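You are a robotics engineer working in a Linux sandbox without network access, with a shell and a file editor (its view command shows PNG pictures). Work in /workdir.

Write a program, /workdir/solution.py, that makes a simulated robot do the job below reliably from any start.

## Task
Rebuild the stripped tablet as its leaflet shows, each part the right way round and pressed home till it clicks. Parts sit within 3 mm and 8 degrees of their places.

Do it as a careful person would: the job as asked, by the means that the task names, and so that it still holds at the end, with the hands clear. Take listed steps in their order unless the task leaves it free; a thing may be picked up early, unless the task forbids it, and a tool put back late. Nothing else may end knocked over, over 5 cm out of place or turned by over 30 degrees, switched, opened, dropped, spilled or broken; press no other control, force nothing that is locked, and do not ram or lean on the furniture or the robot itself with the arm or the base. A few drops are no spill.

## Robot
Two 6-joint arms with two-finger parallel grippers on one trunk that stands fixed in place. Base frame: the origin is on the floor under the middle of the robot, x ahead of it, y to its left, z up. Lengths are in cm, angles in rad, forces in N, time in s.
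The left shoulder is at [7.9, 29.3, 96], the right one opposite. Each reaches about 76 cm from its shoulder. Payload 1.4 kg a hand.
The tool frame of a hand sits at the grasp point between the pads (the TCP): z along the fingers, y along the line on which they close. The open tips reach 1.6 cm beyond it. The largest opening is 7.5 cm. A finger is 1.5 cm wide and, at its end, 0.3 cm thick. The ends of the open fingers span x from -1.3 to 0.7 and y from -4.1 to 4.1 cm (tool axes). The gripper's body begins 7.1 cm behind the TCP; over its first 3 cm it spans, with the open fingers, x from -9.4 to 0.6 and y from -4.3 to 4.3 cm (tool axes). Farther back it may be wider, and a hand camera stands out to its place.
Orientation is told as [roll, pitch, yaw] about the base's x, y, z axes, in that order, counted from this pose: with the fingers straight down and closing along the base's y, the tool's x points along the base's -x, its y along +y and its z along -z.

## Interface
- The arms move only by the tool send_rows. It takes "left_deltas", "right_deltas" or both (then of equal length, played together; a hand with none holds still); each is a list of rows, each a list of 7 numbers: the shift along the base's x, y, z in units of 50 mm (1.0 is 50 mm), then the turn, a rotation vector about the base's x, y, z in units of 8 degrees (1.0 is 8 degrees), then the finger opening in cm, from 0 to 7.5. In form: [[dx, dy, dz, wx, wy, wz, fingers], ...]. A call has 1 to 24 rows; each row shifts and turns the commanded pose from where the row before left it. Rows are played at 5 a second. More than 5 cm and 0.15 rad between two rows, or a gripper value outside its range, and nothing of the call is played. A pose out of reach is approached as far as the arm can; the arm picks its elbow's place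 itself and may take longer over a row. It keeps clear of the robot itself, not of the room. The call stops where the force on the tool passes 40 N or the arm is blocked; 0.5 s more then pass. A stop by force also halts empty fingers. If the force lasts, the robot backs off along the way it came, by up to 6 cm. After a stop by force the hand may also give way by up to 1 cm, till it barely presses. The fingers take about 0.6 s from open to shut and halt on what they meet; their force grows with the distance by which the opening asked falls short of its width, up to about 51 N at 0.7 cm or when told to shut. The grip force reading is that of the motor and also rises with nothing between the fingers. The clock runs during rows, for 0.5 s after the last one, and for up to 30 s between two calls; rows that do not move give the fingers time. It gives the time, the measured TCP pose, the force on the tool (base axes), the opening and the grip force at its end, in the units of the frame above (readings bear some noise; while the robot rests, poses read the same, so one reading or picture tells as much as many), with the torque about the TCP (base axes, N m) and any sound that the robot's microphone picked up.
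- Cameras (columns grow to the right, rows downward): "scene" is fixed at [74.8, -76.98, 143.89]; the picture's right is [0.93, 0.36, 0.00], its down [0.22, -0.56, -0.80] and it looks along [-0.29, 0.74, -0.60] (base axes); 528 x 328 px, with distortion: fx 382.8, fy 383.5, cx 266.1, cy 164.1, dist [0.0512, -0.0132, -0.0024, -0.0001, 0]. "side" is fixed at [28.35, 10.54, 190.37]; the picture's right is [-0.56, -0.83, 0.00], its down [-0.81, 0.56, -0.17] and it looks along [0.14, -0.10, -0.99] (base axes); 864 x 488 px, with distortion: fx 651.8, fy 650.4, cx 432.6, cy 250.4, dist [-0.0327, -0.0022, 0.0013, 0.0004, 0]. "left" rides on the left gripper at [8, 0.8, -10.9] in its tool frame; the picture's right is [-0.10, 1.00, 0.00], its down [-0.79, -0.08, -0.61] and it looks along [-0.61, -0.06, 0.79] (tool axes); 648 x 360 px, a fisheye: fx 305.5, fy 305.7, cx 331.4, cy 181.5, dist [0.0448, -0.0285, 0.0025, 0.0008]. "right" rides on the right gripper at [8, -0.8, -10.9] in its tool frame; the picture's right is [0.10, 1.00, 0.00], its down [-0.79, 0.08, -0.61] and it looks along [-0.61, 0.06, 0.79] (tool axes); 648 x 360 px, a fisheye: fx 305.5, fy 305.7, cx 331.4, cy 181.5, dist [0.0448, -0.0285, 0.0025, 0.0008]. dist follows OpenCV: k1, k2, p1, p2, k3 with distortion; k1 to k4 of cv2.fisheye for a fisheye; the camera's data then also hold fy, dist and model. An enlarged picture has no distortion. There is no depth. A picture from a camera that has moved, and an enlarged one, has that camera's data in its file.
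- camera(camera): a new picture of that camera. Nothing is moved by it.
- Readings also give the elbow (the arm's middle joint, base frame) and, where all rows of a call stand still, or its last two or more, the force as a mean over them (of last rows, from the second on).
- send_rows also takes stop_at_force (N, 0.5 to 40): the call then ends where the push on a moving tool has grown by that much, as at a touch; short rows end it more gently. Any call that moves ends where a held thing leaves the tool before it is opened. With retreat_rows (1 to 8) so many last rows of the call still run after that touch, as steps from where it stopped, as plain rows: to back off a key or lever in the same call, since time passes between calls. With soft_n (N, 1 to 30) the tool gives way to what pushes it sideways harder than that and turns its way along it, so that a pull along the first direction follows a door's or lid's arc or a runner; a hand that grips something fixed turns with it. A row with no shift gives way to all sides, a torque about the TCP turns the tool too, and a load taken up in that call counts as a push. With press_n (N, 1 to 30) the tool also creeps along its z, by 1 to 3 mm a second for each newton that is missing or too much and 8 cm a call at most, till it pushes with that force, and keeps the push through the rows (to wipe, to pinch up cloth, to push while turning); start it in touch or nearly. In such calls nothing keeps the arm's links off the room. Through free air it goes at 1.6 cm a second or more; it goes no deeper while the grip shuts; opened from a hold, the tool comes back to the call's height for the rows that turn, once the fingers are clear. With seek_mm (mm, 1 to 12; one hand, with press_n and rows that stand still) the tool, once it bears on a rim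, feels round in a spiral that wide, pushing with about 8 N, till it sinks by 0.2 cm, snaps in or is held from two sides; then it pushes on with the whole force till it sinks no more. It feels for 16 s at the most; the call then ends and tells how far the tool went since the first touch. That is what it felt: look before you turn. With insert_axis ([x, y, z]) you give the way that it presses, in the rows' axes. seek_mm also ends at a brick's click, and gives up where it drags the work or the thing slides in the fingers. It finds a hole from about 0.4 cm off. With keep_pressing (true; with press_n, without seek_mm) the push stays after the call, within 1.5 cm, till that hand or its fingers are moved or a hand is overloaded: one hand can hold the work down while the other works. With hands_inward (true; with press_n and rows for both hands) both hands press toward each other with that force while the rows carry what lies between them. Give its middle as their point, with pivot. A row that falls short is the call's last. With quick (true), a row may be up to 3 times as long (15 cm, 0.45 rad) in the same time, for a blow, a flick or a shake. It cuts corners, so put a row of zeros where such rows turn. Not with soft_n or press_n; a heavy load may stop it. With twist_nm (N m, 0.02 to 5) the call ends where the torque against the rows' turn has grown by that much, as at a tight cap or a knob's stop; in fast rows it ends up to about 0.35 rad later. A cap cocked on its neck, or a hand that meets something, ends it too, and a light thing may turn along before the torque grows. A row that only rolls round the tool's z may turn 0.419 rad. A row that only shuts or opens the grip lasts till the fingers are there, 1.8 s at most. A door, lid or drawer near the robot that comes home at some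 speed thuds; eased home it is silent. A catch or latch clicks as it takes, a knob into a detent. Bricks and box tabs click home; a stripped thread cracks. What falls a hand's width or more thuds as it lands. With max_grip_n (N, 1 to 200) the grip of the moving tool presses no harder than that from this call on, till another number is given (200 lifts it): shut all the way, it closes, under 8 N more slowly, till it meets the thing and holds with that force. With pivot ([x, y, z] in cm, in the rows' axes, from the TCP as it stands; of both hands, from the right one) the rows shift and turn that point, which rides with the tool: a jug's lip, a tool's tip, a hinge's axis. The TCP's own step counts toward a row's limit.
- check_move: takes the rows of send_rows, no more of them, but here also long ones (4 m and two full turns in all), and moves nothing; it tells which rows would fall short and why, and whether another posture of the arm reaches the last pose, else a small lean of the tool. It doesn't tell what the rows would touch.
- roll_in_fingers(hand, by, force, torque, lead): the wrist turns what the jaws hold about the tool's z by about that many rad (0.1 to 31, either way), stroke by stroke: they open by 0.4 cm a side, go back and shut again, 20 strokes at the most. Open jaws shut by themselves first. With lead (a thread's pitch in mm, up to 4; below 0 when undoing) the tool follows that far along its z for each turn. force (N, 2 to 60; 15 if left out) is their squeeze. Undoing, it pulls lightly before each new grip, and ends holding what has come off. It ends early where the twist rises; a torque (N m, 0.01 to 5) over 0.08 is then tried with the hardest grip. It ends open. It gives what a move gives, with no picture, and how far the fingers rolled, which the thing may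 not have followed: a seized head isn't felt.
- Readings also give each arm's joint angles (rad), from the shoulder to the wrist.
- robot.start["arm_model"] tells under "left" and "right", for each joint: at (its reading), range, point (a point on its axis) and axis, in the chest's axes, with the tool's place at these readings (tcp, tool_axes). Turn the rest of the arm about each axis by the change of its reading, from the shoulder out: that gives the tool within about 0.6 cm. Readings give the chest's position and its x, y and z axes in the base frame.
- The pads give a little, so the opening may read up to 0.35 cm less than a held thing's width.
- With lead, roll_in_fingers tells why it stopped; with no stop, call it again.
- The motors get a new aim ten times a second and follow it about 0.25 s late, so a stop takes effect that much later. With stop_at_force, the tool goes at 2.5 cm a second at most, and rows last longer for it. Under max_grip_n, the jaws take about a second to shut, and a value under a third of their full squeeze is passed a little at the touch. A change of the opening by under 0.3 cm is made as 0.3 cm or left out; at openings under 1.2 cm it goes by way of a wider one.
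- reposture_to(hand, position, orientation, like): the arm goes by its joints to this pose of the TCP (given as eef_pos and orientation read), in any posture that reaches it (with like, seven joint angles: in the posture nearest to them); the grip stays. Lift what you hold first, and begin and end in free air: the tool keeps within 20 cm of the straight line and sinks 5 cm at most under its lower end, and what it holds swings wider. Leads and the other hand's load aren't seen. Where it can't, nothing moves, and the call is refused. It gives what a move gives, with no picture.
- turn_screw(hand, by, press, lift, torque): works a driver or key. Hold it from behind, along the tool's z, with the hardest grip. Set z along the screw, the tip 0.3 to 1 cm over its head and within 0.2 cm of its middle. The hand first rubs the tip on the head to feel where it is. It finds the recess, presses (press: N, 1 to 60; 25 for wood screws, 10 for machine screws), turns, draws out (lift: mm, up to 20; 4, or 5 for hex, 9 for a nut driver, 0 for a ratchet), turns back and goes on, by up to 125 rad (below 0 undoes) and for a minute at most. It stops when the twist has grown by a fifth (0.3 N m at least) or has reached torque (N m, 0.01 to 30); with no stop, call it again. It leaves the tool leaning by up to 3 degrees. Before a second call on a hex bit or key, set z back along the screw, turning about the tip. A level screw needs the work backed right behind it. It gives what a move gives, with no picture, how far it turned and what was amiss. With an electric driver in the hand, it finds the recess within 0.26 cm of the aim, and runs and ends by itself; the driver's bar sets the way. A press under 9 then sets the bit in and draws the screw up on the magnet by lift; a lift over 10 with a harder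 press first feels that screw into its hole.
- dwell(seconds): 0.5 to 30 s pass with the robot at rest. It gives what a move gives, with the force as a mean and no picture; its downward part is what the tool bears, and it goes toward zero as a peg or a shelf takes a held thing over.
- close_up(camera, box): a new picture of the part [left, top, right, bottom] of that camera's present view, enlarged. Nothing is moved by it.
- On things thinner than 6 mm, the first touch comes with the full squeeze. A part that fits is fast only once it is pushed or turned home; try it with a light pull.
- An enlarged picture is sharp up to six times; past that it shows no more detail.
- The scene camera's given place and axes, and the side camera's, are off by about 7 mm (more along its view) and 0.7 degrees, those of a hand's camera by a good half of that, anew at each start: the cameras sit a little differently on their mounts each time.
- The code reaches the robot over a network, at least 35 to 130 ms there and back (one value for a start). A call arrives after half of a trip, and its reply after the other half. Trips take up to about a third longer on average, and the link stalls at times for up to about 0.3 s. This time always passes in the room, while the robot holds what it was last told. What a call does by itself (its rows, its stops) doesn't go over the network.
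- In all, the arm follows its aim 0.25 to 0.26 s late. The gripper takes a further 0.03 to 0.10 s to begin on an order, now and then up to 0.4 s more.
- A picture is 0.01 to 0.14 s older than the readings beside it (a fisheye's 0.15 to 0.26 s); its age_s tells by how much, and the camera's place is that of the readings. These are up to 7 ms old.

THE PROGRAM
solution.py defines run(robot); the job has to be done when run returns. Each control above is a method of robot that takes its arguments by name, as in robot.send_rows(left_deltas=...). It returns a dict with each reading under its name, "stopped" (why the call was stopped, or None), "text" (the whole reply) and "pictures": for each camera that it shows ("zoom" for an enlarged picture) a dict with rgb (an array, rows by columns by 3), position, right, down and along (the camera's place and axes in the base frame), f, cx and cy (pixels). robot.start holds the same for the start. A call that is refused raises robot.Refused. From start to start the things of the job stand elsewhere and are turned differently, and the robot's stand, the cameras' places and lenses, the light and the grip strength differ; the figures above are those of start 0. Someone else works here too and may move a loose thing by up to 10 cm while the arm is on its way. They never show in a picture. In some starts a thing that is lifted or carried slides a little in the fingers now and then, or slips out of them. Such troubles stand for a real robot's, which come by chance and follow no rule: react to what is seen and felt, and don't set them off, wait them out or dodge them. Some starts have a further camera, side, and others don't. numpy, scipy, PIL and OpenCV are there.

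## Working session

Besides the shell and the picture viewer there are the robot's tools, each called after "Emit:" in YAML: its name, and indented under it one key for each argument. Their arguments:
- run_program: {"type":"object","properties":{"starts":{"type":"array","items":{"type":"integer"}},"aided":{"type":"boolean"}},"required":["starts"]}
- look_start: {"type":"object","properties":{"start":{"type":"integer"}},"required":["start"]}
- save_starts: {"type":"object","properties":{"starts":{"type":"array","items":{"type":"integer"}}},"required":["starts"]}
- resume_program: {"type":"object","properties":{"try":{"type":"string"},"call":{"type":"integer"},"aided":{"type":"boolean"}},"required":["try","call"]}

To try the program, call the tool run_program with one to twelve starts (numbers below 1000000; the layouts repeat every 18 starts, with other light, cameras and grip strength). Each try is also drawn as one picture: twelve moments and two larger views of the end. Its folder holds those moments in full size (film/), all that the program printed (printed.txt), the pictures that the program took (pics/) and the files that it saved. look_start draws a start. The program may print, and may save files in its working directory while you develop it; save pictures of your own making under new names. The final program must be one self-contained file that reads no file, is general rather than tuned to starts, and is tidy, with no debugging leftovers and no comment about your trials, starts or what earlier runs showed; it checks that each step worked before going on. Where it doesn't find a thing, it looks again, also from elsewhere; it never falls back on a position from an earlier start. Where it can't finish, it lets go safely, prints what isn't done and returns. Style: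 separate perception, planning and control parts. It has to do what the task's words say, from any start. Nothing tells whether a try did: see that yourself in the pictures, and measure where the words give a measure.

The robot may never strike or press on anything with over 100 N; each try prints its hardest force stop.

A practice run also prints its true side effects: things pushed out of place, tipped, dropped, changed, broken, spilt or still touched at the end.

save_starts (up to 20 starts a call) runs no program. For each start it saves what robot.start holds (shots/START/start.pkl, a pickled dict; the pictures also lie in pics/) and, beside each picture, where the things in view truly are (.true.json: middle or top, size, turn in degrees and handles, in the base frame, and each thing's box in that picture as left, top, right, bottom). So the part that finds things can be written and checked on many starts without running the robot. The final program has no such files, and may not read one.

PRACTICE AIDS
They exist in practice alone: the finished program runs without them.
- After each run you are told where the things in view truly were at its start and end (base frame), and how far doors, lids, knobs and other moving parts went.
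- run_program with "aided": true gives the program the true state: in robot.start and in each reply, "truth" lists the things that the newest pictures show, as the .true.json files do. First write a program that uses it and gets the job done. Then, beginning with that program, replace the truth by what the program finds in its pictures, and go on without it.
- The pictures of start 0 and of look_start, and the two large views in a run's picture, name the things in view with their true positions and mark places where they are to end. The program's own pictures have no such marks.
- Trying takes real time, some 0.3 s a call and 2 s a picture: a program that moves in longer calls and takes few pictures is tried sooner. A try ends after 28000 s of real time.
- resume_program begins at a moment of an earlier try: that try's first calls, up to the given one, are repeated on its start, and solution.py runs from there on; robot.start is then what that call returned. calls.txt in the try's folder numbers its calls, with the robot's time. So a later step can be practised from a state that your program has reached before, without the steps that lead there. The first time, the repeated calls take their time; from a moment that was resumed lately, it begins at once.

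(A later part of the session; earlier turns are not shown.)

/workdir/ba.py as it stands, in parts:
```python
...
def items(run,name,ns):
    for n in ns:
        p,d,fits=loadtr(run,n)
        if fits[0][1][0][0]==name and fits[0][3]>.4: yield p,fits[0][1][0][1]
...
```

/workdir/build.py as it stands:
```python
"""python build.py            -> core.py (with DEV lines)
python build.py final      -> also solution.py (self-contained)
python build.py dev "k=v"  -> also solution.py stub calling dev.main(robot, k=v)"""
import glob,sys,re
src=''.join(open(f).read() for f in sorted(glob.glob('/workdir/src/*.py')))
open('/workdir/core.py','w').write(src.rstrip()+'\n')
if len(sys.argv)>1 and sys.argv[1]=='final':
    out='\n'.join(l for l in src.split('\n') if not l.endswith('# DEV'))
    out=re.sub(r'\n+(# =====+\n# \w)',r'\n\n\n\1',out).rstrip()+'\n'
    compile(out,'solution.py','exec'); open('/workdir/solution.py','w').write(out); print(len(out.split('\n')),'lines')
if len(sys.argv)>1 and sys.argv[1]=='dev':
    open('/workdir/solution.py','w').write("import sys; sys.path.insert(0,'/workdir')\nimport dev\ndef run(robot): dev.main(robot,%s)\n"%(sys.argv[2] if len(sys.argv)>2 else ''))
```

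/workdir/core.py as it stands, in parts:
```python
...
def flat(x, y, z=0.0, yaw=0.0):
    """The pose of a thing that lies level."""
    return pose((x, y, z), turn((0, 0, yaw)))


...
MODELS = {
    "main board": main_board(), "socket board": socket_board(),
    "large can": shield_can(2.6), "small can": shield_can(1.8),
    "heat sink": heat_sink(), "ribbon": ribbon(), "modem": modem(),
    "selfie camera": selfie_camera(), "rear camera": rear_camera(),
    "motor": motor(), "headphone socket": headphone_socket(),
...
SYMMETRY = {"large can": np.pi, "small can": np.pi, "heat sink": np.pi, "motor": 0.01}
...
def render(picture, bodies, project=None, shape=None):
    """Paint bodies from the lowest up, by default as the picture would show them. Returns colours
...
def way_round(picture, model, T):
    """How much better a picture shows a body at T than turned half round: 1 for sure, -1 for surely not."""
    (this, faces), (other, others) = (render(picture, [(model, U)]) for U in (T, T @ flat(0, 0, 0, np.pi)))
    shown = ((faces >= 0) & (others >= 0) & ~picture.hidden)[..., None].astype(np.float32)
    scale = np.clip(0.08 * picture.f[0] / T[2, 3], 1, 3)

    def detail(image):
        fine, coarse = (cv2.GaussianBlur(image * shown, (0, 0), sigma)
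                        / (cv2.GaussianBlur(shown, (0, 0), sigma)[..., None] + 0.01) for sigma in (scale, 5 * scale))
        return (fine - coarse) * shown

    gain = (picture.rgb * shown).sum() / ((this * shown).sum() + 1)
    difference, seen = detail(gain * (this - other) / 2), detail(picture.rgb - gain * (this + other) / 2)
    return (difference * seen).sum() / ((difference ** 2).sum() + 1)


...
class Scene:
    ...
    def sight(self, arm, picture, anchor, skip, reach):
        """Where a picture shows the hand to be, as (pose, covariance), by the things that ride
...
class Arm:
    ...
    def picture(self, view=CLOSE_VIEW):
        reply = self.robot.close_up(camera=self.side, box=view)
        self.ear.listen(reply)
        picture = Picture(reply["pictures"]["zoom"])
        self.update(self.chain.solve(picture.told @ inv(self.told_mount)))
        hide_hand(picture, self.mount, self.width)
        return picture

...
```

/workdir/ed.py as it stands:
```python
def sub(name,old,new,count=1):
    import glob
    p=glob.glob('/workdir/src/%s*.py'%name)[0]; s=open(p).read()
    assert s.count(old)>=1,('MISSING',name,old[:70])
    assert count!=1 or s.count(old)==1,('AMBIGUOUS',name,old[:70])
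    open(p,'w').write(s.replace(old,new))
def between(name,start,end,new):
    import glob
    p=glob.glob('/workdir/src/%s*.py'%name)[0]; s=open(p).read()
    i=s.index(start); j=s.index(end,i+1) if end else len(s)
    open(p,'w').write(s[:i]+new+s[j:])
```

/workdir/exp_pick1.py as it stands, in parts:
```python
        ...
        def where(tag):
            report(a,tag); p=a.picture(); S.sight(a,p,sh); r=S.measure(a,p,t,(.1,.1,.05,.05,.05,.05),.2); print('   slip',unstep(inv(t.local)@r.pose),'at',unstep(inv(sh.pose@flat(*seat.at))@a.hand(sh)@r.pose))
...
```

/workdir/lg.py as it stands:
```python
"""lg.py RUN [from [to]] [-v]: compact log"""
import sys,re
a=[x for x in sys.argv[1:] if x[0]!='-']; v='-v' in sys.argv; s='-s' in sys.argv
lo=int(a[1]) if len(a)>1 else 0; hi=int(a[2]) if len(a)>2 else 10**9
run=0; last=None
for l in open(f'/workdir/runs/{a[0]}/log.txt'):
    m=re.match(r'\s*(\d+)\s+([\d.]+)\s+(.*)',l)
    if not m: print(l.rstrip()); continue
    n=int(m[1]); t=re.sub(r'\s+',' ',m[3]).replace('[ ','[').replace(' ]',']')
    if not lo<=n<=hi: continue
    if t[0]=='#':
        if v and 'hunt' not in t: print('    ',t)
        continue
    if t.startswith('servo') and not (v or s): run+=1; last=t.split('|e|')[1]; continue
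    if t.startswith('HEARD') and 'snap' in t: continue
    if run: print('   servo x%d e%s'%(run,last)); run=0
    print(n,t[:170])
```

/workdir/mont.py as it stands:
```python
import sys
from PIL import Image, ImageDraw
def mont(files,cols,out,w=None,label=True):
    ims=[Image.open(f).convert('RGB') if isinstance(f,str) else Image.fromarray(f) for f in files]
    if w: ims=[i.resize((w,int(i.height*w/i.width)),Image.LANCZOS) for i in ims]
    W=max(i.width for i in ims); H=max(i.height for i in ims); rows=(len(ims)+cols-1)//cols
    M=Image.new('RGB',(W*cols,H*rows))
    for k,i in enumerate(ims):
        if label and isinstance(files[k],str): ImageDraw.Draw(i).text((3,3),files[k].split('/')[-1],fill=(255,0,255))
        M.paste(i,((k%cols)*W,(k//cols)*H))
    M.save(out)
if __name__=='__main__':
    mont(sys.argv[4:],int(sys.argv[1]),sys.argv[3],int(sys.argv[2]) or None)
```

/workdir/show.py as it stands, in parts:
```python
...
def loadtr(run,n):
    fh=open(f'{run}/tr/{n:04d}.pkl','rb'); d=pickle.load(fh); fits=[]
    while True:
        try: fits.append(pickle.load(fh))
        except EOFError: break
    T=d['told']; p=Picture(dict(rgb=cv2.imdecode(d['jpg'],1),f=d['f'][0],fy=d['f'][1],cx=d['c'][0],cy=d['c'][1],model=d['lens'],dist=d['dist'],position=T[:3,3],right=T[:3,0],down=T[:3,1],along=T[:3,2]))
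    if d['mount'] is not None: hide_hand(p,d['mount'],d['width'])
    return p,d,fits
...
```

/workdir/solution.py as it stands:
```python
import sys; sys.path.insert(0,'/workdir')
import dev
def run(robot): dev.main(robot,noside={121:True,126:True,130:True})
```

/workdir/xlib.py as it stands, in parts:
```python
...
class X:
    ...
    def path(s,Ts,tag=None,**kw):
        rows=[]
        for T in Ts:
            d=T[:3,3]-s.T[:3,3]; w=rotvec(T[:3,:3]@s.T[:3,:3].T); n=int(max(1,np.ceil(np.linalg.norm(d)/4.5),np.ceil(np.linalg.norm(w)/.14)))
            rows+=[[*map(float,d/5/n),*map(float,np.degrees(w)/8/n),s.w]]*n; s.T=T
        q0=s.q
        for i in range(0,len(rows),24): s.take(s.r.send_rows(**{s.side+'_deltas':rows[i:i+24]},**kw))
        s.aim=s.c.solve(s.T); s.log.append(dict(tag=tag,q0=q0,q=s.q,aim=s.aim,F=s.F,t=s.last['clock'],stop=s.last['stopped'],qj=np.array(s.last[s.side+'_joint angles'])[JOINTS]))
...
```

```bash
cd /workdir && cat show.py | head -50; sed -n 1,125p src/20_vision.py
```

```text
from vt import *
import sys
def loadtr(run,n):
    fh=open(f'{run}/tr/{n:04d}.pkl','rb'); d=pickle.load(fh); fits=[]
    while True:
        try: fits.append(pickle.load(fh))
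        except EOFError: break
    T=d['told']; p=Picture(dict(rgb=cv2.imdecode(d['jpg'],1),f=d['f'][0],fy=d['f'][1],cx=d['c'][0],cy=d['c'][1],model=d['lens'],dist=d['dist'],position=T[:3,3],right=T[:3,0],down=T[:3,1],along=T[:3,2]))
    if d['mount'] is not None: hide_hand(p,d['mount'],d['width'])
    return p,d,fits
B=lambda g:[(MODELS[k],T) for k,T in g]
def draw(run,n,crop=None,up=1,plain=False):
    p,d,fits=loadtr(run,n); im=cv2.resize(p.rgb.astype(np.uint8),None,fx=up,fy=up,interpolation=cv2.INTER_CUBIC)
    for tag,g,c,s in ([] if plain else fits):
        e=find_edges(p,B(g),B(c),1,4) if g else None
        if e is None: continue
        uv=p.project(e.points); hit=((abs(e.places-(uv*e.normals).sum(1)[:,None])<1.5)&(e.strength>0)).any(1)
        for (u,v),h in zip(((uv+.5)*up-.5).round().astype(int),hit): im[v:v+2-h,u:u+2-h]=((0,255,0) if tag=='sight' else (0,255,255)) if h else (255,0,255)
    if crop: im=im[crop[1]*up:crop[3]*up,crop[0]*up:crop[2]*up].copy()
    cv2.putText(im,f'#{n}',(3,14),0,.5,(255,255,0)); return im
if __name__=='__main__':
    run='runs/'+sys.argv[1]; mode=sys.argv[2]
    crop,up,cols,w={'f':(None,1,3,500),'F':(None,1,3,None),'c':((214,310,454,550),2,4,None),'m':((164,260,504,600),1,5,None)}[mode[0]]
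    ims=[draw(run,int(n),crop,up,mode.endswith('p')) for n in sys.argv[3:]]
    mont(ims,min(cols,len(ims)),'v/a.png',w)

# ============================================================================
# Perception
# ============================================================================
# Bodies are (model, pose) pairs. Everything here works in the camera's frame
# unless a camera pose is passed along.

class Picture:
    """A picture with its lens. `hidden` marks pixels that the fingers cover."""

    def __init__(self, data):
        self.rgb = np.asarray(data["rgb"]).astype(np.float32)
        self.shape = self.rgb.shape[:2]
        self.f = np.array([data["f"], data.get("fy", data["f"])], float)
        self.c = np.array([data["cx"], data["cy"]], float)
        self.lens = data.get("model")
        self.dist = np.array(data["dist"], float) if self.lens else None
        axes = np.c_[data["right"], data["down"], data["along"]]
        self.told = pose(data["position"], Rotation.from_matrix(axes).as_matrix())
        self.hidden = np.zeros(self.shape, bool)
        self.outlines_only, self._levels = False, {}

    def stencil(self, colour):
        """A copy that shows only where the picture has the hue of a reddish colour."""
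        seen, wanted = (np.log((rgb[..., :1] + 30) / (rgb[..., 1:] + 30)) for rgb in (self.rgb, np.array(colour)))
        share = np.clip(((seen / wanted).min(2) - 0.3) / 0.45, 0, 1)
        twin = copy.copy(self)
        twin.rgb, twin.outlines_only, twin._levels = np.dstack([60 * share] * 3).astype(np.float32), True, {}
        return twin

    def project(self, points):
        points = np.asarray(points, float)
        xy = points[..., :2] / np.maximum(points[..., 2:], 0.5)
        r2 = (xy ** 2).sum(-1, keepdims=True)
        if self.lens == "fisheye":
            r = np.sqrt(r2) + 1e-9
            a = np.arctan(r)
            xy = xy * a * np.polyval(np.r_[self.dist[3::-1], 1], np.minimum(a, 1.25) ** 2) / r
        elif self.lens:
            k1, k2, p1, p2, k3 = self.dist
            r2, x, y = np.minimum(r2, 1.5), xy[..., :1], xy[..., 1:]
            xy = xy * np.polyval([k3, k2, k1, 1], r2) + np.concatenate(
                [2 * p1 * x * y + p2 * (r2 + 2 * x * x), p1 * (r2 + 2 * y * y) + 2 * p2 * x * y], -1)
        return xy * self.f + self.c

    def shows(self, uv, margin=0):
        """Which pixels lie in the picture and clear of the fingers."""
        h, w = self.shape
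        u, v = uv[..., 0], uv[..., 1]
        inside = (u >= margin) & (v >= margin) & (u < w - 1 - margin) & (v < h - 1 - margin)
        return inside & ~self.hidden[np.clip(v, 0, h - 1).astype(int), np.clip(u, 0, w - 1).astype(int)]

    def blurred(self, scale):
        if scale not in self._levels:
            self._levels[scale] = cv2.GaussianBlur(self.rgb, (0, 0), 0.8 * scale)
        return self._levels[scale]

    def pattern(self):
        """The pixels at which the colour changes sharply."""
        fine = self.blurred(1)
        change = np.linalg.norm(cv2.morphologyEx(fine, cv2.MORPH_GRADIENT, np.ones((3, 3))), axis=2)
        return change > 4 * np.median(change) + 0.03 * np.linalg.norm(fine, axis=2)


def sample(image, uv, interpolation=cv2.INTER_LINEAR):
    """The image's values at an array of pixel places."""
    grid = uv.reshape(len(uv), -1, 2).astype(np.float32)
    out = cv2.remap(image, grid, None, interpolation, borderMode=cv2.BORDER_REPLICATE)
    return out.reshape(uv.shape[:-1] + image.shape[2:])


def facing(model, T):
    """A body as the camera sees it: from below it shows its bare underside."""
    return (model, T) if inv(T)[2, 3] > 0.2 else (model.underside, T @ pose(rot=turn((0, np.pi, 0))))


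def render(picture, bodies, project=None, shape=None):
    """Paint bodies from the lowest up, by default as the picture would show them. Returns colours
    and, per pixel, the number of the face that shows: 2 * block for a top, one more for a side."""
    project, shape = project or picture.project, shape or picture.shape
    bodies = [facing(*body) for body in bodies]
    colours = np.empty(shape + (3,), np.float32)
    colours[:] = MAT
    faces = np.full(shape, -1, np.float32)
    firsts = np.cumsum([0] + [len(model.blocks) for model, _ in bodies])

    def paint(uv, colour, light, face):
        outline = np.round(np.clip(uv, -4000, 4000) * 16).astype(np.int32)
        cv2.fillConvexPoly(colours, outline, [light * value for value in colour], shift=4)
        cv2.fillConvexPoly(faces, outline, float(face), shift=4)

    up = min(bodies, key=lambda body: body[0].level)[1][:3, 2]
    for k in np.argsort([up @ T[:3, 3] + model.level for model, T in bodies], kind="stable"):
        model, T = bodies[k]
        shade = 0.45 * (picture.told[2, :3] @ T[:3, 2]) ** 2
        for index, b in enumerate(model.blocks, firsts[k]):
            n = len(b.outline)
            points = apply(T, np.c_[np.r_[b.outline, b.foot], np.repeat([b.z1, b.z0], n)])
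            if points[:, 2].max() < 1:
                continue
            uv = project(points)
            if (uv.max(0) < 0).any() or (uv.min(0) > shape[::-1]).any():
                continue
            if b.z1 > b.z0:
                paint(cv2.convexHull(uv.astype(np.float32))[:, 0], b.colour, 1 - shade, 2 * index + 1)
            paint(uv[:n], b.colour, 0.55 + shade, 2 * index)
    return colours, faces


def edge_points(model, T):
    """A body's edges as rows of point, tangent, face and whether it is shiny,
    with the two upright edges that bound a part as the camera sees it."""
    rows = np.c_[model.points, model.tangents, 2 * model.owner + model.lower, model.shiny]
    if model.level == 0:
        index = int(np.argmax([np.ptp(b.outline, axis=0).prod() * (b.z1 - b.z0) for b in model.blocks]))
        b, eye = model.blocks[index], complex(*inv(T)[:2, 3])
        bearings = np.angle(1 - b.outline @ (1, 1j) / eye)
        rows = np.vstack([rows] + [(*b.outline[corner], z, 0, 0, way, 2 * index + 1, b.shiny)
                                   for corner, way in ((bearings.argmin(), 1), (bearings.argmax(), -1))
                                   for z in np.arange(b.z0 + 0.08, b.z1 - 0.05, 0.08)])
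    return np.c_[apply(T, rows[:, :3]), rows[:, 3:6] @ T[:3, :3].T, rows[:, 6:]]


Edges = namedtuple("Edges", "points normals places strength")
```

```bash
cd /workdir && ls runs/041_start130/tr | awk '$1>="1215" && $1<="1242"' | tr '\n' ' '; cat > t67.py <<'E'
from vt import *
from show import loadtr
import sys
run='runs/'+sys.argv[1]; ims=[]
for n in map(int,sys.argv[2:]):
    p,d,fits=loadtr(run,n); f=[f for f in fits if f[1] and f[1][0][0]=='cover']
    if not f: print(n,'none'); continue
    T=max(f,key=lambda f:f[3])[1][0][1]; m=MODELS['cover']
    a=render(p,[(m,T)])[0]; b=render(p,[(m,T@flat(0,0,0,np.pi))])[0]
    print(n,'%.2f'%way_round(p,m,T))
    for x in(p.rgb*np.where(p.hidden,.5,1)[...,None]*1.5,a,b): ims.append(np.clip(x,0,255).astype(np.uint8))
mont(ims,3,'v/a.png',480)
E
python t67.py 041_start130 1219 1225 1235
```

```text
Traceback (most recent call last):
  File "/workdir/t67.py", line 6, in <module>
    p,d,fits=loadtr(run,n); f=[f for f in fits if f[1] and f[1][0][0]=='cover']
             ~~~~~~^^^^^^^
  File "/workdir/show.py", line 4, in loadtr
    fh=open(f'{run}/tr/{n:04d}.pkl','rb'); d=pickle.load(fh); fits=[]
FileNotFoundError: [Errno 2] No such file or directory: 'runs/041_start130/tr/1219.pkl'
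```

```bash
cd /workdir && python lg.py 041_start130 1215 1238 -v | cut -c1-160 | head -30
```

```text
     #360 sight 0.00 0
     #360 measure cover 0.68 427
     #360 measure cover 0.69 429
1217 servo [-0.015 0.068 -0.004 -0.003 0.006] z 0.05 |e| 0.3
     #361 sight 0.00 0
     #361 measure cover 0.72 371
1219 WAY -1.67 cover
1219 closed w 6.16 tips at [0.191 -0.008 1.891]
     #362 sight 0.00 0
     #362 measure cover 0.68 350
1225 WAY -1.83 cover
     #363 sight 0.00 0
     #363 measure cover 0.67 346
1227 WAY -2.31 cover
1227 SETBACK the cover is the other way round
1227 route left cost 0.0 + 0.2 pitch 28 at [-0.213 0.002 1.89] w 6.3 open 7.3 None final tilt 0.00
     #364 sight 0.00 0
     #364 measure cover 0.66 341
     #365 sight 0.85 780
     #365 measure cover 0.78 580
     #365 measure cover 0.78 580
1235 watch [-0.217 -0.476 5.015 -0.007 0.011 -0.006] 
1235 WAY -0.67 cover
     #366 sight 0.72 164
     #366 measure cover 0.75 587
     #366 measure cover 0.75 587
1237 watch [-0.102 -0.331 0.838 -0.008 0.008 0.001] 
1237 WAY -0.73 cover
1237 servo [0.187 0.594 -0.013 -0.02 -0.] z -0.31 |e| 8.6
```

```bash
cd /workdir && python t67.py 041_start130 361 363 365
```

```text
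361 -1.66
363 -2.38
365 -0.67
```

View /workdir/v/a.png

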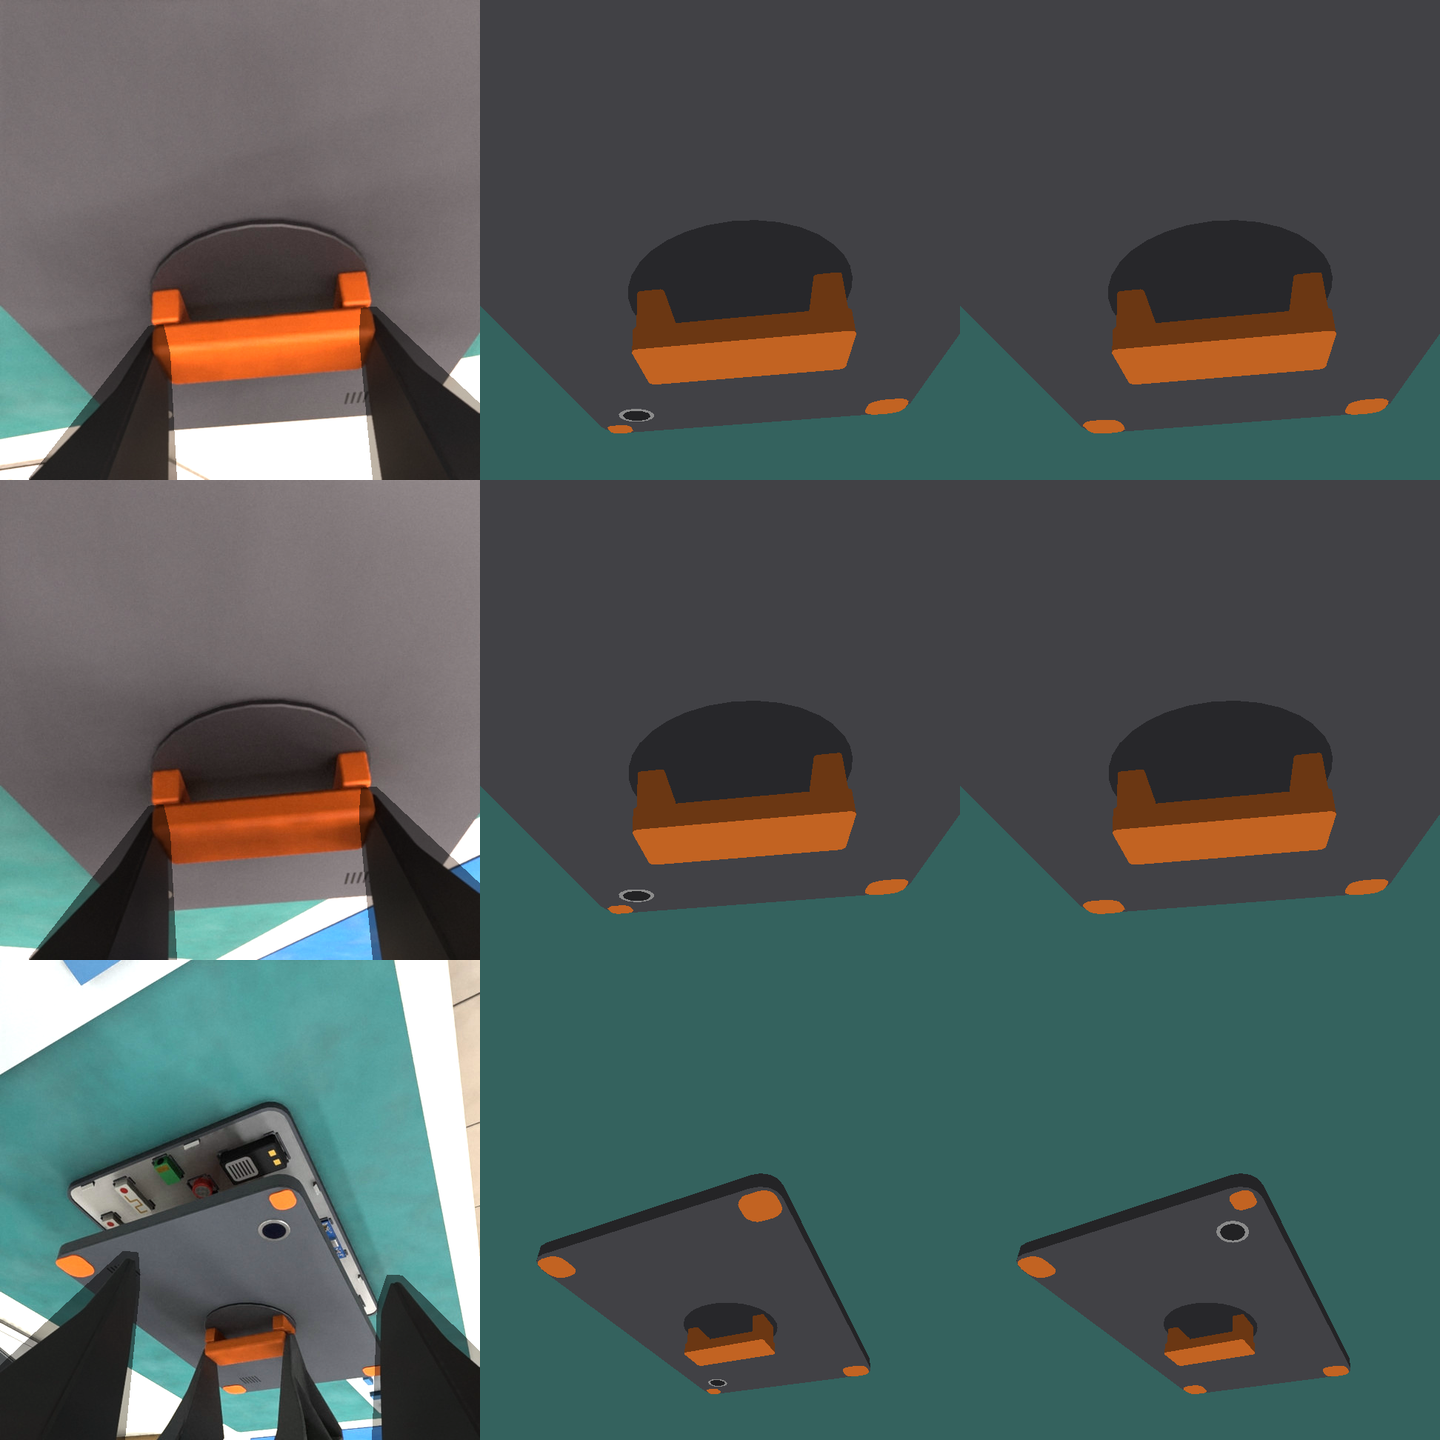

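```bash
cd /workdir && cat > t68.py <<'E'
from vt import *
from show import loadtr
import sys,glob,collections,multiprocessing as mp,os
cv2.setNumThreads(1)
def nd(picture, model, T):
    (this, faces), (other, others) = (render(picture, [(model, U)]) for U in (T, T @ flat(0, 0, 0, np.pi)))
    shown = ((faces >= 0) & (others >= 0) & ~picture.hidden)[..., None].astype(np.float32)
    scale = np.clip(0.08 * picture.f[0] / T[2, 3], 1, 3)
    def detail(image):
        fine, coarse = (cv2.GaussianBlur(image * shown, (0, 0), sigma)
                        / (cv2.GaussianBlur(shown, (0, 0), sigma)[..., None] + 0.01) for sigma in (scale, 5 * scale))
        return (fine - coarse) * shown
    gain = (picture.rgb * shown).sum() / ((this * shown).sum() + 1)
    difference, seen = detail(gain * (this - other) / 2), detail(picture.rgb - gain * (this + other) / 2)
    return (difference * seen).sum() , (difference ** 2).sum(),gain
def one(run):
    out=[]; F=sorted(glob.glob(run+'/tr/*.pkl')); 
    for k,f in enumerate(F):
        n=int(os.path.basename(f)[:-4])
        if k%4 and k<len(F)-70: continue
        p,d,fits=loadtr(run,n); f=[f for f in fits if f[0].startswith('measure') and f[3]>.45]
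        if not f: continue
        kind,T=max(f,key=lambda f:f[3])[1][0]
        if kind in SYMMETRY: continue
        out.append((run[5:],n,kind,*nd(p,MODELS[kind],T)))
    return out
if __name__=='__main__':
    with mp.Pool(2) as P: R=sum(P.map(one,['runs/041_start%d'%s for s in(130,126,121,128,123,129)]),[])
    pickle.dump(R,open('t68.pkl','wb'))
    by=collections.defaultdict(list)
    for r in R: by[r[2]].append(r)
    for k,v in by.items():
        den=np.array([r[4]/r[5]**2 for r in v]); vote=np.array([r[3]/(r[4]+1) for r in v])
        print(k,len(v),'den',np.percentile(den,[0,5,25,50,95]).round(0),'vote',np.percentile(vote,[0,5,50,95]).round(2))
    for r in R:
        if r[3]/(r[4]+1)<0.1 and r[4]>0: print(r[:3],'%.2f den %.0f gain %.2f'%(r[3]/(r[4]+1),r[4]/r[5]**2,r[5]))
E
timeout 560 python t68.py
```

```text
main board 39 den [ 5392370.  5463408.  6543747. 13854769. 27169368.] vote [0.74 0.76 0.89 1.12]
socket board 28 den [2135014. 2959623. 3352469. 3824264. 4103564.] vote [0.37 0.41 0.63 0.95]
ribbon 31 den [1820036. 1852446. 2326268. 3746098. 5045697.] vote [1.02 1.05 1.13 1.22]
modem 39 den [5336547. 5397465. 6679597. 8054472. 9231601.] vote [0.27 0.5  0.89 1.01]
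selfie camera 20 den [1078743. 1221368. 1592135. 1711232. 2059192.] vote [0.51 0.52 0.73 1.02]
rear camera 24 den [1961582. 2007345. 2247560. 2325015. 2827165.] vote [0.71 0.77 1.14 1.38]
headphone socket 38 den [1158613. 1164561. 1289753. 1292818. 1652035.] vote [0.4  0.61 0.87 1.28]
antenna 49 den [1405360. 1582191. 1802705. 2188832. 2946278.] vote [0.56 0.63 0.88 1.05]
speaker 57 den [ 7180526.  7187824.  9130949. 10269174. 11837832.] vote [0.67 0.69 0.94 1.06]
battery 204 den [ 2679900.  4211274.  5786081.  6805246. 10253932.] vote [0.28 0.42 0.79 1.05]
cover 170 den [0.000000e+00 5.600000e+02 3.779080e+05 1.399758e+06 2.181395e+06] vote [-2.38 -1.6   0.92  1.45]
('041_start130', 361, 'cover') -1.66 den 559 gain 1.09
('041_start130', 362, 'cover') -1.86 den 1219 gain 1.16
('041_start130', 363, 'cover') -2.38 den 561 gain 1.07
('041_start130', 365, 'cover') -0.67 den 2131515 gain 0.93
('041_start130', 366, 'cover') -0.73 den 2123011 gain 0.85
('041_start130', 367, 'cover') -0.71 den 2136606 gain 0.85
('041_start130', 368, 'cover') -1.80 den 560 gain 1.14
('041_start130', 369, 'cover') -2.31 den 560 gain 1.08
('041_start130', 370, 'cover') -1.81 den 885 gain 1.07
('041_start130', 372, 'cover') -0.74 den 2035797 gain 0.95
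('041_start130', 373, 'cover') -0.74 den 2045578 gain 0.89
('041_start130', 374, 'cover') -0.80 den 2038594 gain 0.90
('041_start130', 375, 'cover') -1.34 den 883 gain 1.05
('041_start130', 376, 'cover') -1.52 den 560 gain 1.13
('041_start130', 377, 'cover') -1.59 den 560 gain 1.12
('041_start130', 379, 'cover') -0.67 den 1517954 gain 0.80
('041_start130', 380, 'cover') -0.71 den 1495195 gain 0.74
('041_start130', 381, 'cover') -0.73 den 1487641 gain 0.72
('041_start130', 382, 'cover') -1.83 den 561 gain 1.09
('041_start130', 383, 'cover') -1.60 den 560 gain 1.02
('041_start130', 384, 'cover') -1.71 den 560 gain 1.18
('041_start130', 386, 'cover') -0.79 den 1766393 gain 0.93
('041_start130', 387, 'cover') -0.63 den 1870757 gain 0.96
('041_start130', 388, 'cover') -0.52 den 1880184 gain 0.93
('041_start130', 389, 'cover') -1.06 den 39702 gain 1.13
('041_start130', 390, 'cover') -1.05 den 39708 gain 1.13
('041_start130', 391, 'cover') -1.06 den 34080 gain 0.95
('041_start130', 393, 'cover') -0.65 den 2218345 gain 0.87
('041_start130', 394, 'cover') -0.69 den 2112349 gain 0.87
('041_start130', 395, 'cover') -0.70 den 2116141 gain 0.82
```

```bash
cd /workdir && grep -n "way_round" src/*.py; sed -n 175,318p src/25_scene.py
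```

```text
src/20_vision.py:329:def way_round(picture, model, T):
src/50_skills.py:232:        vote = way_round(picture, thing.model, inv(arm.camera(thing.anchor)) @ thing.pose)

    # -- looking

    def bodies(self, arm, camera, skip):
        """The known things but those to skip, in the camera's frame."""
        return [(t.model, inv(arm.mount) @ t.local if t.holder is arm else inv(camera) @ t.pose)
                for t in self.things if not t.lost and t not in skip]

    def sight(self, arm, picture, anchor, skip, reach):
        """Where a picture shows the hand to be, as (pose, covariance), by the things that ride
        on an anchor. They are searched for within `reach` if need be. None if they don't show."""
        members = [t for t in self.lying(skip) if t.anchor is anchor and t.riding]
        if not members:
            return None
        believed, doubt = arm.hand(anchor), arm.belief.doubt(arm.q, anchor)
        camera, pivot = believed @ arm.mount, flat(*believed[:3, 3])
        group = [(t.model, inv(pivot) @ t.pose) for t in members]
        held = [t for t in self.things if t.holder is arm]
        context = [(t.model, inv(arm.mount) @ t.local) for t in held]
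        riders = [(m, inv(pivot) @ camera @ T) for m, T in self.bodies(arm, camera, members + held)]

        def match(guess, sigma, slack, start=None):
            return fit(picture, group, guess, sigma, context, slack, start, riders)

        def guesses():
            yield inv(camera) @ pivot
            yaws = yaw_of(anchor.pose) + np.linspace(-0.32, 0.32, 9)
            for rise in (0, 1.2, -1.2, 2.4, -2.4)[:(reach > 0) * (5 if doubt[2] > 0.4 else 1)]:
                centre = anchor.pose[:3, 3] + (0, 0, rise)
                for _, T in search(picture, camera, [(t.model, t.local) for t in members], centre, reach, yaws, 3, count=2):
                    yield inv(camera) @ T @ inv(anchor.pose) @ pivot

        best = match(inv(camera) @ pivot, 2 * doubt, 0.1 if doubt[:3].max() < 0.15 else 0.5)
        if best.score < 0.8 and doubt[:3].max() < 0.15:
            best = max(best, match(inv(camera) @ pivot, 2 * doubt, 0.5), key=lambda r: r.score)
        if best.score < 0.75 and (best.count > 200 * best.score or doubt[0] > 0.8):
            loose = np.maximum(3 * doubt, (2, 2, 0.3, 0.015, 0.015, 0.1))
            for guess in guesses():
                result = match(guess, loose, 0.3, match(guess, loose, 1.4).pose)
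                if result.score > max(0.55, best.score + 0.08) and result.count > max(250, best.count):
                    best = result
                if best.score > 0.62:
                    break
        TRACE("sight", arm, picture, [(m, best.pose @ P) for m, P in group], context + [(m, best.pose @ P) for m, P in riders], best)  # DEV
        if best.score < 0.55 or best.count < 100 or best.score * best.count < 95:
            return None
        return pivot @ inv(best.pose) @ inv(arm.mount), 4 * best.covariance + np.diag(np.repeat([0.005, 0.0005], 3) ** 2)

    def measure(self, arm, picture, thing, expected, sigma, slack):
        """Fit a thing that is expected at a pose in its anchor's frame, or in the hand that
        holds it. The result's pose is in that same frame."""
        camera = arm.camera(thing.anchor)
        frame = inv(arm.mount) if thing.holder is arm else inv(camera) @ thing.anchor.pose
        context = self.bodies(arm, camera, [thing])
        pivot = expected if thing.holder else levelled(expected)
        result = fit(telling(picture, thing.kind), [(thing.model, inv(pivot) @ expected)], frame @ pivot, sigma, context, slack)
        T = result.pose @ inv(pivot) @ expected
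        TRACE("measure " + thing.kind, arm, picture, [(thing.model, T)], context, result)  # DEV
        quality = result.score * min(1.0, result.count / 25, 4 * likeness(picture, thing.model, T))
        return result._replace(pose=alike(thing.kind, inv(frame) @ T, expected), score=quality)

    def track(self, arm, picture, thing, grounded):
        """Fit a lying thing near where it was. `grounded` tells that the picture also shows where
        the ground is. Returns the fit's quality, its pose in the anchor's frame and whether it is firm."""
        def attempt(local, firm, height, tilt, reaches=((0.35, 0.1), (1.2, 0.3))):
            best = None
            for slack, spin in reaches:
                result = self.measure(arm, picture, thing, local, (slack, slack, height, tilt, tilt, spin), slack)
                best = result if best is None or result.score > best.score else best
                if best.score > 0.7:
                    break
            return best.score, levelled(best.pose, local[2, 3]) if firm else best.pose, firm

        if grounded and thing.firm:
            return attempt(thing.local, True, 0.03, 0.006)
        score, local, _ = attempt(thing.local, False, 0.3, 0.06)
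        if not grounded or thing.kind == "cover":
            return score, local, thing.firm
        frame, camera = thing.anchor.pose, arm.camera(thing.anchor)
        resting = inv(frame) @ self.settle(thing, frame @ local, camera, 0.8)
        options = [(0, (score, local, False)), (0.06, attempt(resting, False, 0.05, 0.06, [(0.2, 0.1)]))]
        if tilt_of(local) < 0.3:
            T = self.settle(thing, frame @ levelled(local), camera, 0.8)
            if self.balanced(thing, T):
                options.append((0.1, attempt(inv(frame) @ T, True, 0.03, 0.006, [(0.3, 0.1)])))
        return max(options, key=lambda option: option[0] + option[1][0])[1]

    def oddity(self, picture, camera, anchor):
        """The place on the shell or a tray where a picture shows most that nothing known accounts for,
        as (how much, pose)."""
        base = next(base for base in self.bases.values() if base.anchor is anchor)
        strange = strange_edges(picture, [(t.model, inv(camera) @ t.pose) for t in [base] + self.lying([base])])
        x, y = (np.arange(-half, half, 0.05) for half in base.model.size[:2] / 2)
        points = apply(base.pose, np.stack(np.broadcast_arrays(x[:, None], y, 0.4), -1))
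        uv = picture.project(apply(inv(camera), points))
        density = cv2.GaussianBlur(sample(strange.astype(np.float32), uv) * picture.shows(uv), (0, 0), 12)
        return density.max(), pose(points.reshape(-1, 3)[density.argmax()])

    def hunt(self, picture, camera, thing, centre, reach, toppled=True):
        """Where a lost thing may be within reach of a place, the likeliest first, as (quality, pose).
        If it doesn't show level, it is looked for leaning and in the ways in which it may have toppled."""
        model, period = thing.model, SYMMETRY.get(thing.kind, 2 * np.pi)
        density, stride = spread(model)
        known = outlines(picture, [(t.model, inv(camera) @ t.pose) for t in self.lying()])
        shapes = telling(picture, thing.kind)

        def roughs(attitude, period, count):
            yaws = np.linspace(0, period, int(period / stride) + 1, endpoint=False)
            middle = np.r_[centre[:2], MAT_TOP + 0.8]
            return [(score, T @ attitude) for score, T in
                    search(picture, camera, [(model, attitude)], middle, reach, yaws, density, count, False, known)]

        def judge(rough, tilt, flips):
            guess = inv(camera) @ self.settle(thing, rough, camera, 1.6)
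            about = pose(apply(guess, model.middle), camera[:3, :3].T)
            fits = [(fit(shapes, [(model, P)], about, (1, 1, 0.2, tilt, tilt, 0.2), slack=2 / density), P)
                    for P in (inv(about) @ guess @ flat(0, 0, 0, flip) for flip in flips)]
            result, P = max(fits, key=lambda item: item[0].evidence)
            seen = result.pose @ P
            uv = picture.project(apply(seen, model.points[~model.lower])).astype(int)
            shown = picture.shows(uv)
            novelty = 1 - known[tuple(uv[shown].T[::-1])].sum() / len(uv)
            T = camera @ seen
            quality = result.score ** (1 + (facing(model, seen)[0] is not model)) * likeness(picture, model, seen) ** 0.3
            quality *= 1 - min(0.5, 2 * clutter(picture, model, seen))
            quality *= np.prod(np.minimum(1, (result.count / 40, 0.55 + novelty, 1.5 * shown.mean())))
            if abs(unit(seen[:3, 3]) @ seen[:3, 2]) + model.size[2] / model.size[:2].min() < 0.4:
                quality = min(quality, 0.54)    # seen edge on, it can't be told from any other line
            TRACE("hunt %s q=%.2f" % (thing.kind, quality), None, picture, [(model, seen)], [], result) if quality > 0.2 else 0  # DEV
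            if any(apart(t.pose, T) < max(1.2, 0.6 * model.radius) and t.kind == thing.kind for t in self.lying()) or self.off_mat(T[None, :3, 3], 7):
                quality = 0.0
            weight = result.evidence ** 0.3 * (1 + 0.1 * (T[:3, 2] @ thing.pose[:3, 2] > 0.85))
            if toppled and quality > 0.4:
                weight *= 1 - min(0.25, self.unrest(thing, self.settle(thing, T, camera, 0.5)))
            return quality, weight, alike(thing.kind, T, thing.pose)

        flips = (0, np.pi)[:1 + (period > 4)]
        found = [judge(T, 0.07, flips) for _, T in roughs(pose(-model.middle), period, 8)]
        if thing.kind != "cover" and all(quality < 0.8 for quality, _, _ in found):
            others = [item for attitude in attitudes(thing.kind) if toppled or tilt_of(attitude) < 0.6
                      for item in roughs(attitude, 2 * np.pi, 3)]
            found += [judge(T, 0.2, flips) for _, T in sorted(others, key=lambda item: -item[0])[:16 if toppled else 6]]
        found.sort(key=lambda item: -item[0] * item[1])
        return [(quality, T) for quality, _, T in found if quality > 0.4]
```

```bash
cd /workdir && cat > e40.py <<'E'
from ed import *
sub('20','''    """How much better a picture shows a body at T than turned half round: 1 for sure, -1 for surely not."""''',
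'''    """How much better a picture shows a body at T than turned half round: about 1 for sure, -1 for
    surely not, and 0 if what tells the two apart is out of sight."""''')
sub('20','''    gain = (picture.rgb * shown).sum() / ((this * shown).sum() + 1)
    difference, seen = detail(gain * (this - other) / 2), detail(picture.rgb - gain * (this + other) / 2)
    return (difference * seen).sum() / ((difference ** 2).sum() + 1)
''','''    gain = ((this * shown).sum() + 1) / ((picture.rgb * shown).sum() + 1)
    difference, seen = detail((this - other) / 2), detail(gain * picture.rgb - (this + other) / 2)
    return (difference * seen).sum() / ((difference ** 2).sum() + 4e5)
''')
E
python e40.py; python build.py; python t67.py 041_start130 361 363 365 389 396 400; python lg.py 041_start126 1481 1645 -s | grep -v "servo" | cut -c1-150; grep HEARD runs/041_start126/log.txt | tail -6;  python lg.py 041_start126 992 1190 -s | cut -c1-150 | head -90
```

```text
361 -0.00
363 -0.00
365 -0.57
389 -0.10
396 0.00
400 0.81
1481 DONE battery [0.019 0.037 0. 0. 0. -0.002] 
1481 CHECKPOINT 1481 == fit battery pics 473 real 2752s cpu 226s
1481 haul 3.4 against inf [-4.229 1.539 0.]
1481 slide battery right spot [-1.5 2.9 0.64] shift [-4.229 1.539 0.] pitch 20
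1492 went [-5.617 1.375 -0.701] hand turned [-0.007 0.054 -0.001] lag [0.015 0.005 0.045 0.032 -0.026 0.029]
1493 went [-5.569 1.375 -0.671] hand turned [-0.007 0.049 -0.004] lag [0.013 0.001 0.036 -0.003 -0.02 0.021]
1494 went [-5.518 1.339 -0.639] hand turned [-0.008 0.043 -0.005] lag [0.011 -0. 0.02 -0.03 -0.017 0.013]
1499 dragged to [59.332 -22.975 75.22] yaw 31 tilt 7
1499 route right cost 0.2 + 0.1 pitch 10 at [0. 0.4 0.24] w 5.6 open 6.6 7.5 [17. -8. -0.35 -0. -0. -1.571] tilt 0.00
1521 closed w 5.57 tips at [-0.009 0.414 -0.048]
1534 landed [0.131 0.172 -0.107 0.002 -0.009 0.001] gap -0.14 drop 0.06
1538 lies [1.199 0.137 0. 0. 0. -0.028]
1538 route left cost 0.1 + 0.8 pitch 10 at [-0. -0.4 0.24] w 5.6 open 6.1 7.5 final tilt 0.00
1555 closed w 5.57 tips at [-0.001 -0.475 -0.057]
1568 landed [-0.012 -0.019 0.059 -0.005 0.004 0.002] gap 0.03 drop 0.00
1569 HEARD heard: pop
1572 lies [0.036 0.046 0. 0. 0. 0.007]
1572 refasten socket board
1583 pushed 12 lag 3.7 tip [-0.117 -0.494 0.421]
1584 pushed 18 lag 5.1 tip [-0.111 -0.51 0.421]
1585 pushed 24 lag 6.5 tip [-0.101 -0.505 0.411]
1586 pushed 30 lag 7.9 tip [-0.101 -0.503 0.407]
1589 refasten ribbon
1594 JUMP [0.3 0.035 -0.069 -0.001 0.009 0.004] doubt 0.10
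1602 pushed 12 lag 4.4 tip [-0.009 -0.252 0.143]
1603 pushed 18 lag 6.2 tip [-0.015 -0.243 0.143]
1604 pushed 24 lag 7.9 tip [-0.029 -0.27 0.142]
1605 pushed 30 lag 9.7 tip [-0.012 -0.228 0.112]
1609 refasten motor
1618 pushed 12 lag 5.6 tip [-0.116 -0.301 0.378]
1619 pushed 18 lag 7.9 tip [-0.107 -0.291 0.386]
1620 pushed 24 lag 10.2 tip [-0.11 -0.291 0.383]
1621 pushed 30 lag 12.4 tip [-0.093 -0.272 0.374]
1635 pushed 12 lag 4.9 tip [-0.186 -0.094 0.48]
1636 pushed 18 lag 6.8 tip [-0.197 -0.116 0.466]
1637 pushed 24 lag 8.6 tip [-0.22 -0.121 0.371]
1642 DONE battery [0.022 0.033 0. 0. 0. 0.008] TRUE tablet battery [47.0, 9.8, 74.9] yaw -89.0 tilt 0 z [74.6, 75.2]
1642 CHECKPOINT 1642 == fit cover pics 511 real 3014s cpu 253s
1642 route left cost 1.9 + 0.2 pitch 28 at [0. 1.204 1.9] w 2.4 open 3.4 4.359999999999999 [-29.523 -2.186 0.07 0. 0. -1.387] tilt 0.00
1385 1645.9    HEARD heard: snap
1477 1753.4    HEARD heard: snap
1569 1890.0    HEARD heard: pop
1570 1891.8    HEARD heard: snap
1637 1975.6    HEARD heard: snap
1727 2095.2    HEARD heard: snap
992 DONE motor [-0.006 0.016 0. 0. 0. -0.004] 
992 CHECKPOINT 992 == fit headphone socket pics 313 real 2015s cpu 168s
992 route left cost 0.0 + 0.1 pitch 10 at [-0. -0.4 0.17] w 1.6 open 2.6 3.6 final tilt 0.00
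1000 servo [0.437 0.156 0.006 -0.022 0.005] z -0.11 |e| 2.4
1002 servo [-0.044 0.071 0. -0.004 -0.002] z -0.13 |e| 0.4
1005 servo [-0.077 0.063 -0.001 -0.002 0.002] z 0.15 |e| 0.4
1007 closed w 1.50 tips at [-0.029 -0.337 0.236]
1015 servo [0.236 -0.168 -0.006 -0.007 -0.005] z -0.02 |e| 5.9
1017 servo [-0.238 0.118 0.004 0.006 0.002] z 0.04 |e| 5.4
1019 servo [0.018 0. -0.002 -0.002 0.001] z 0.05 |e| 0.4
1022 SLID [-0.008 -0.203 0.058 -0.004 -0.009 -0.007]
1022 landed [-0.022 -0.254 0.196 -0.007 -0.01 -0.012] gap 0.18 drop 0.00
1025 landed [-0.012 -0.246 0.206 -0.007 -0.012 -0.01] gap 0.19 drop 0.00
1028 landed [-0.009 -0.24 0.205 -0.008 -0.011 -0.013] gap 0.19 drop 0.00
1031 servo [0.259 -0.023 0.008 -0.01 0.01] z -0.23 |e| 5.3
1034 servo [0.26 -0.022 0.007 -0.01 0.011] z -0.21 |e| 5.3
1036 servo [0.237 -0.028 0.008 -0.009 0.004] z -0.20 |e| 4.8
1038 servo [0.235 -0.032 0.008 -0.008 0.003] z -0.21 |e| 4.8
1040 servo [0.23 -0.037 0.007 -0.007 -0.002] z -0.21 |e| 4.7
1042 servo [0.227 -0.055 0.004 -0.007 0.004] z -0.20 |e| 4.7
1044 servo [0.226 -0.037 0.006 -0.007 -0.003] z -0.20 |e| 4.6
1046 servo [0.233 -0.048 0.005 -0.006 -0.] z -0.20 |e| 4.8
1048 servo [0.231 -0.053 0.004 -0.006 -0.] z -0.20 |e| 4.8
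1050 servo [0.236 -0.054 0.004 -0.007 0.001] z -0.20 |e| 4.9
1052 servo [0.241 -0.059 0.003 -0.006 0.003] z -0.21 |e| 5.0
1054 servo [0.22 -0.046 0.004 -0.005 -0.005] z -0.21 |e| 4.5
1056 servo [0.23 -0.062 0.003 -0.004 0.001] z -0.22 |e| 4.8
1058 servo [0.213 -0.045 0.004 -0.003 -0.] z -0.24 |e| 4.4
1060 servo [0.216 -0.049 0.003 -0.004 0.002] z -0.24 |e| 4.5
1060 SETBACK the hand can't be steered to its place
1060 route left cost 0.0 + 1.6 pitch 10 at [-0.016 -0.136 0.178] w 1.6 open 2.6 None final tilt 0.00
1065 servo [0.319 -0.193 -0.007 -0.012 0.001] z 0.20 |e| 7.5
1067 servo [-0.215 0.121 0.006 0.005 -0.002] z 0.17 |e| 5.0
1069 servo [-0.033 -0.001 -0.002 -0.001 0.004] z 0.17 |e| 0.7
1072 landed [0.088 0.134 0.389 0.005 -0.004 0.001] gap 0.38 drop 0.00
1075 landed [-0.031 -0.242 0.195 -0. -0.002 -0.005] gap 0.19 drop 0.00
1078 landed [-0.004 -0.201 0.214 0.001 -0.004 -0.006] gap 0.21 drop 0.00
1081 servo [0.246 -0.028 0.001 -0.003 0.003] z -0.21 |e| 5.0
1083 servo [0.235 -0.032 0.001 -0.002 0.002] z -0.21 |e| 4.8
1085 servo [0.241 -0.037 -0.001 -0.001 0.001] z -0.17 |e| 4.9
1087 servo [0.244 -0.074 -0.004 -0.001 0.006] z -0.16 |e| 5.1
1089 servo [0.234 -0.046 -0.001 -0.001 -0.001] z -0.16 |e| 4.8
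1091 servo [0.237 -0.066 -0.003 -0. 0.003] z -0.16 |e| 5.0
1093 servo [0.233 -0.05 -0.002 0. -0.002] z -0.16 |e| 4.8
1095 servo [0.239 -0.073 -0.004 0.001 0.002] z -0.16 |e| 5.0
1097 servo [0.251 -0.079 -0.005 0. 0.004] z -0.15 |e| 5.3
1099 servo [0.245 -0.056 -0.003 -0. -0.001] z -0.15 |e| 5.1
1101 servo [0.248 -0.072 -0.004 0.001 0.001] z -0.14 |e| 5.2
1103 servo [0.252 -0.075 -0.005 0.001 0.002] z -0.13 |e| 5.3
1105 servo [0.252 -0.07 -0.005 0. 0.001] z -0.11 |e| 5.3
1107 servo [0.248 -0.078 -0.006 0.001 0.004] z -0.11 |e| 5.3
1109 servo [-0.094 0.044 -0.001 0.014 -0.001] z -0.12 |e| 2.1
1112 landed [0.115 0.206 0.312 0.02 -0.003 0.002] gap 0.30 drop 0.00
1115 landed [0.092 0.179 0.222 0.018 -0.003 0.003] gap 0.21 drop 0.00
1118 landed [0.095 0.185 0.222 0.018 -0.002 0.003] gap 0.21 drop 0.00
1121 servo [-0.111 0.044 0.001 0.014 -0.004] z -0.20 |e| 2.4
1123 servo [0.378 -0.103 -0.01 0.001 0.011] z -0.09 |e| 7.9
1125 servo [0.081 0.031 -0.002 0.012 -0.001] z -0.09 |e| 1.8
1127 servo [0.05 -0.022 -0.005 0.014 0.002] z -0.09 |e| 1.1
1130 landed [0.041 0.057 0.207 0.019 0.003 -0.001] gap 0.20 drop 0.00
1133 landed [0.049 0.07 0.212 0.019 0.001 0.] gap 0.20 drop 0.00
1136 landed [0.065 0.097 0.211 0.019 0.002 -0.001] gap 0.20 drop 0.00
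1141 lies [0.066 0.29 0. 0. 0. -0.003]
1141 route left cost 0.2 + 0.1 pitch 10 at [-0.4 0. 0.17] w 1.0 open 2.0 3.0 final tilt 0.00
1146 servo [0.418 0.287 -0.018 -0.018 0.007] z 0.52 |e| 2.6
1149 servo [0.37 0.239 -0.016 -0.016 0.005] z 0.13 |e| 2.2
1151 servo [0.134 0.086 -0.006 -0.012 0.004] z 0.18 |e| 0.8
1154 servo [0.167 0.161 -0.009 -0.017 0.001] z 0.08 |e| 0.8
1156 closed w 0.90 tips at [-0.531 0.017 0.139]
1163 servo [0.11 0.202 0.002 -0.015 0.003] z 0.24 |e| 4.7
1166 servo [0.084 0.172 0.003 -0.013 0.002] z -0.10 |e| 3.9
1168 servo [-0.042 0.005 0.005 -0.007 -0.001] z -0.07 |e| 0.9
1171 landed [0.077 0.008 0.245 -0.004 -0.008 0.007] gap 0.24 drop 0.00
1174 landed [0.068 0.012 0.223 -0.004 -0.01 0.004] gap 0.21 drop 0.00
1177 landed [0.018 -0.056 0.032 -0.005 -0.01 0.001] gap 0.02 drop 0.00
1181 lies [0.063 0.008 0. 0. 0. -0.027]
1186 servo [0.677 0.314 -0.01 -0.022 0.005] z -0.22 |e| 5.0
1188 servo [0.026 0.067 -0.006 0.007 0.001] z -0.35 |e| 0.5
```

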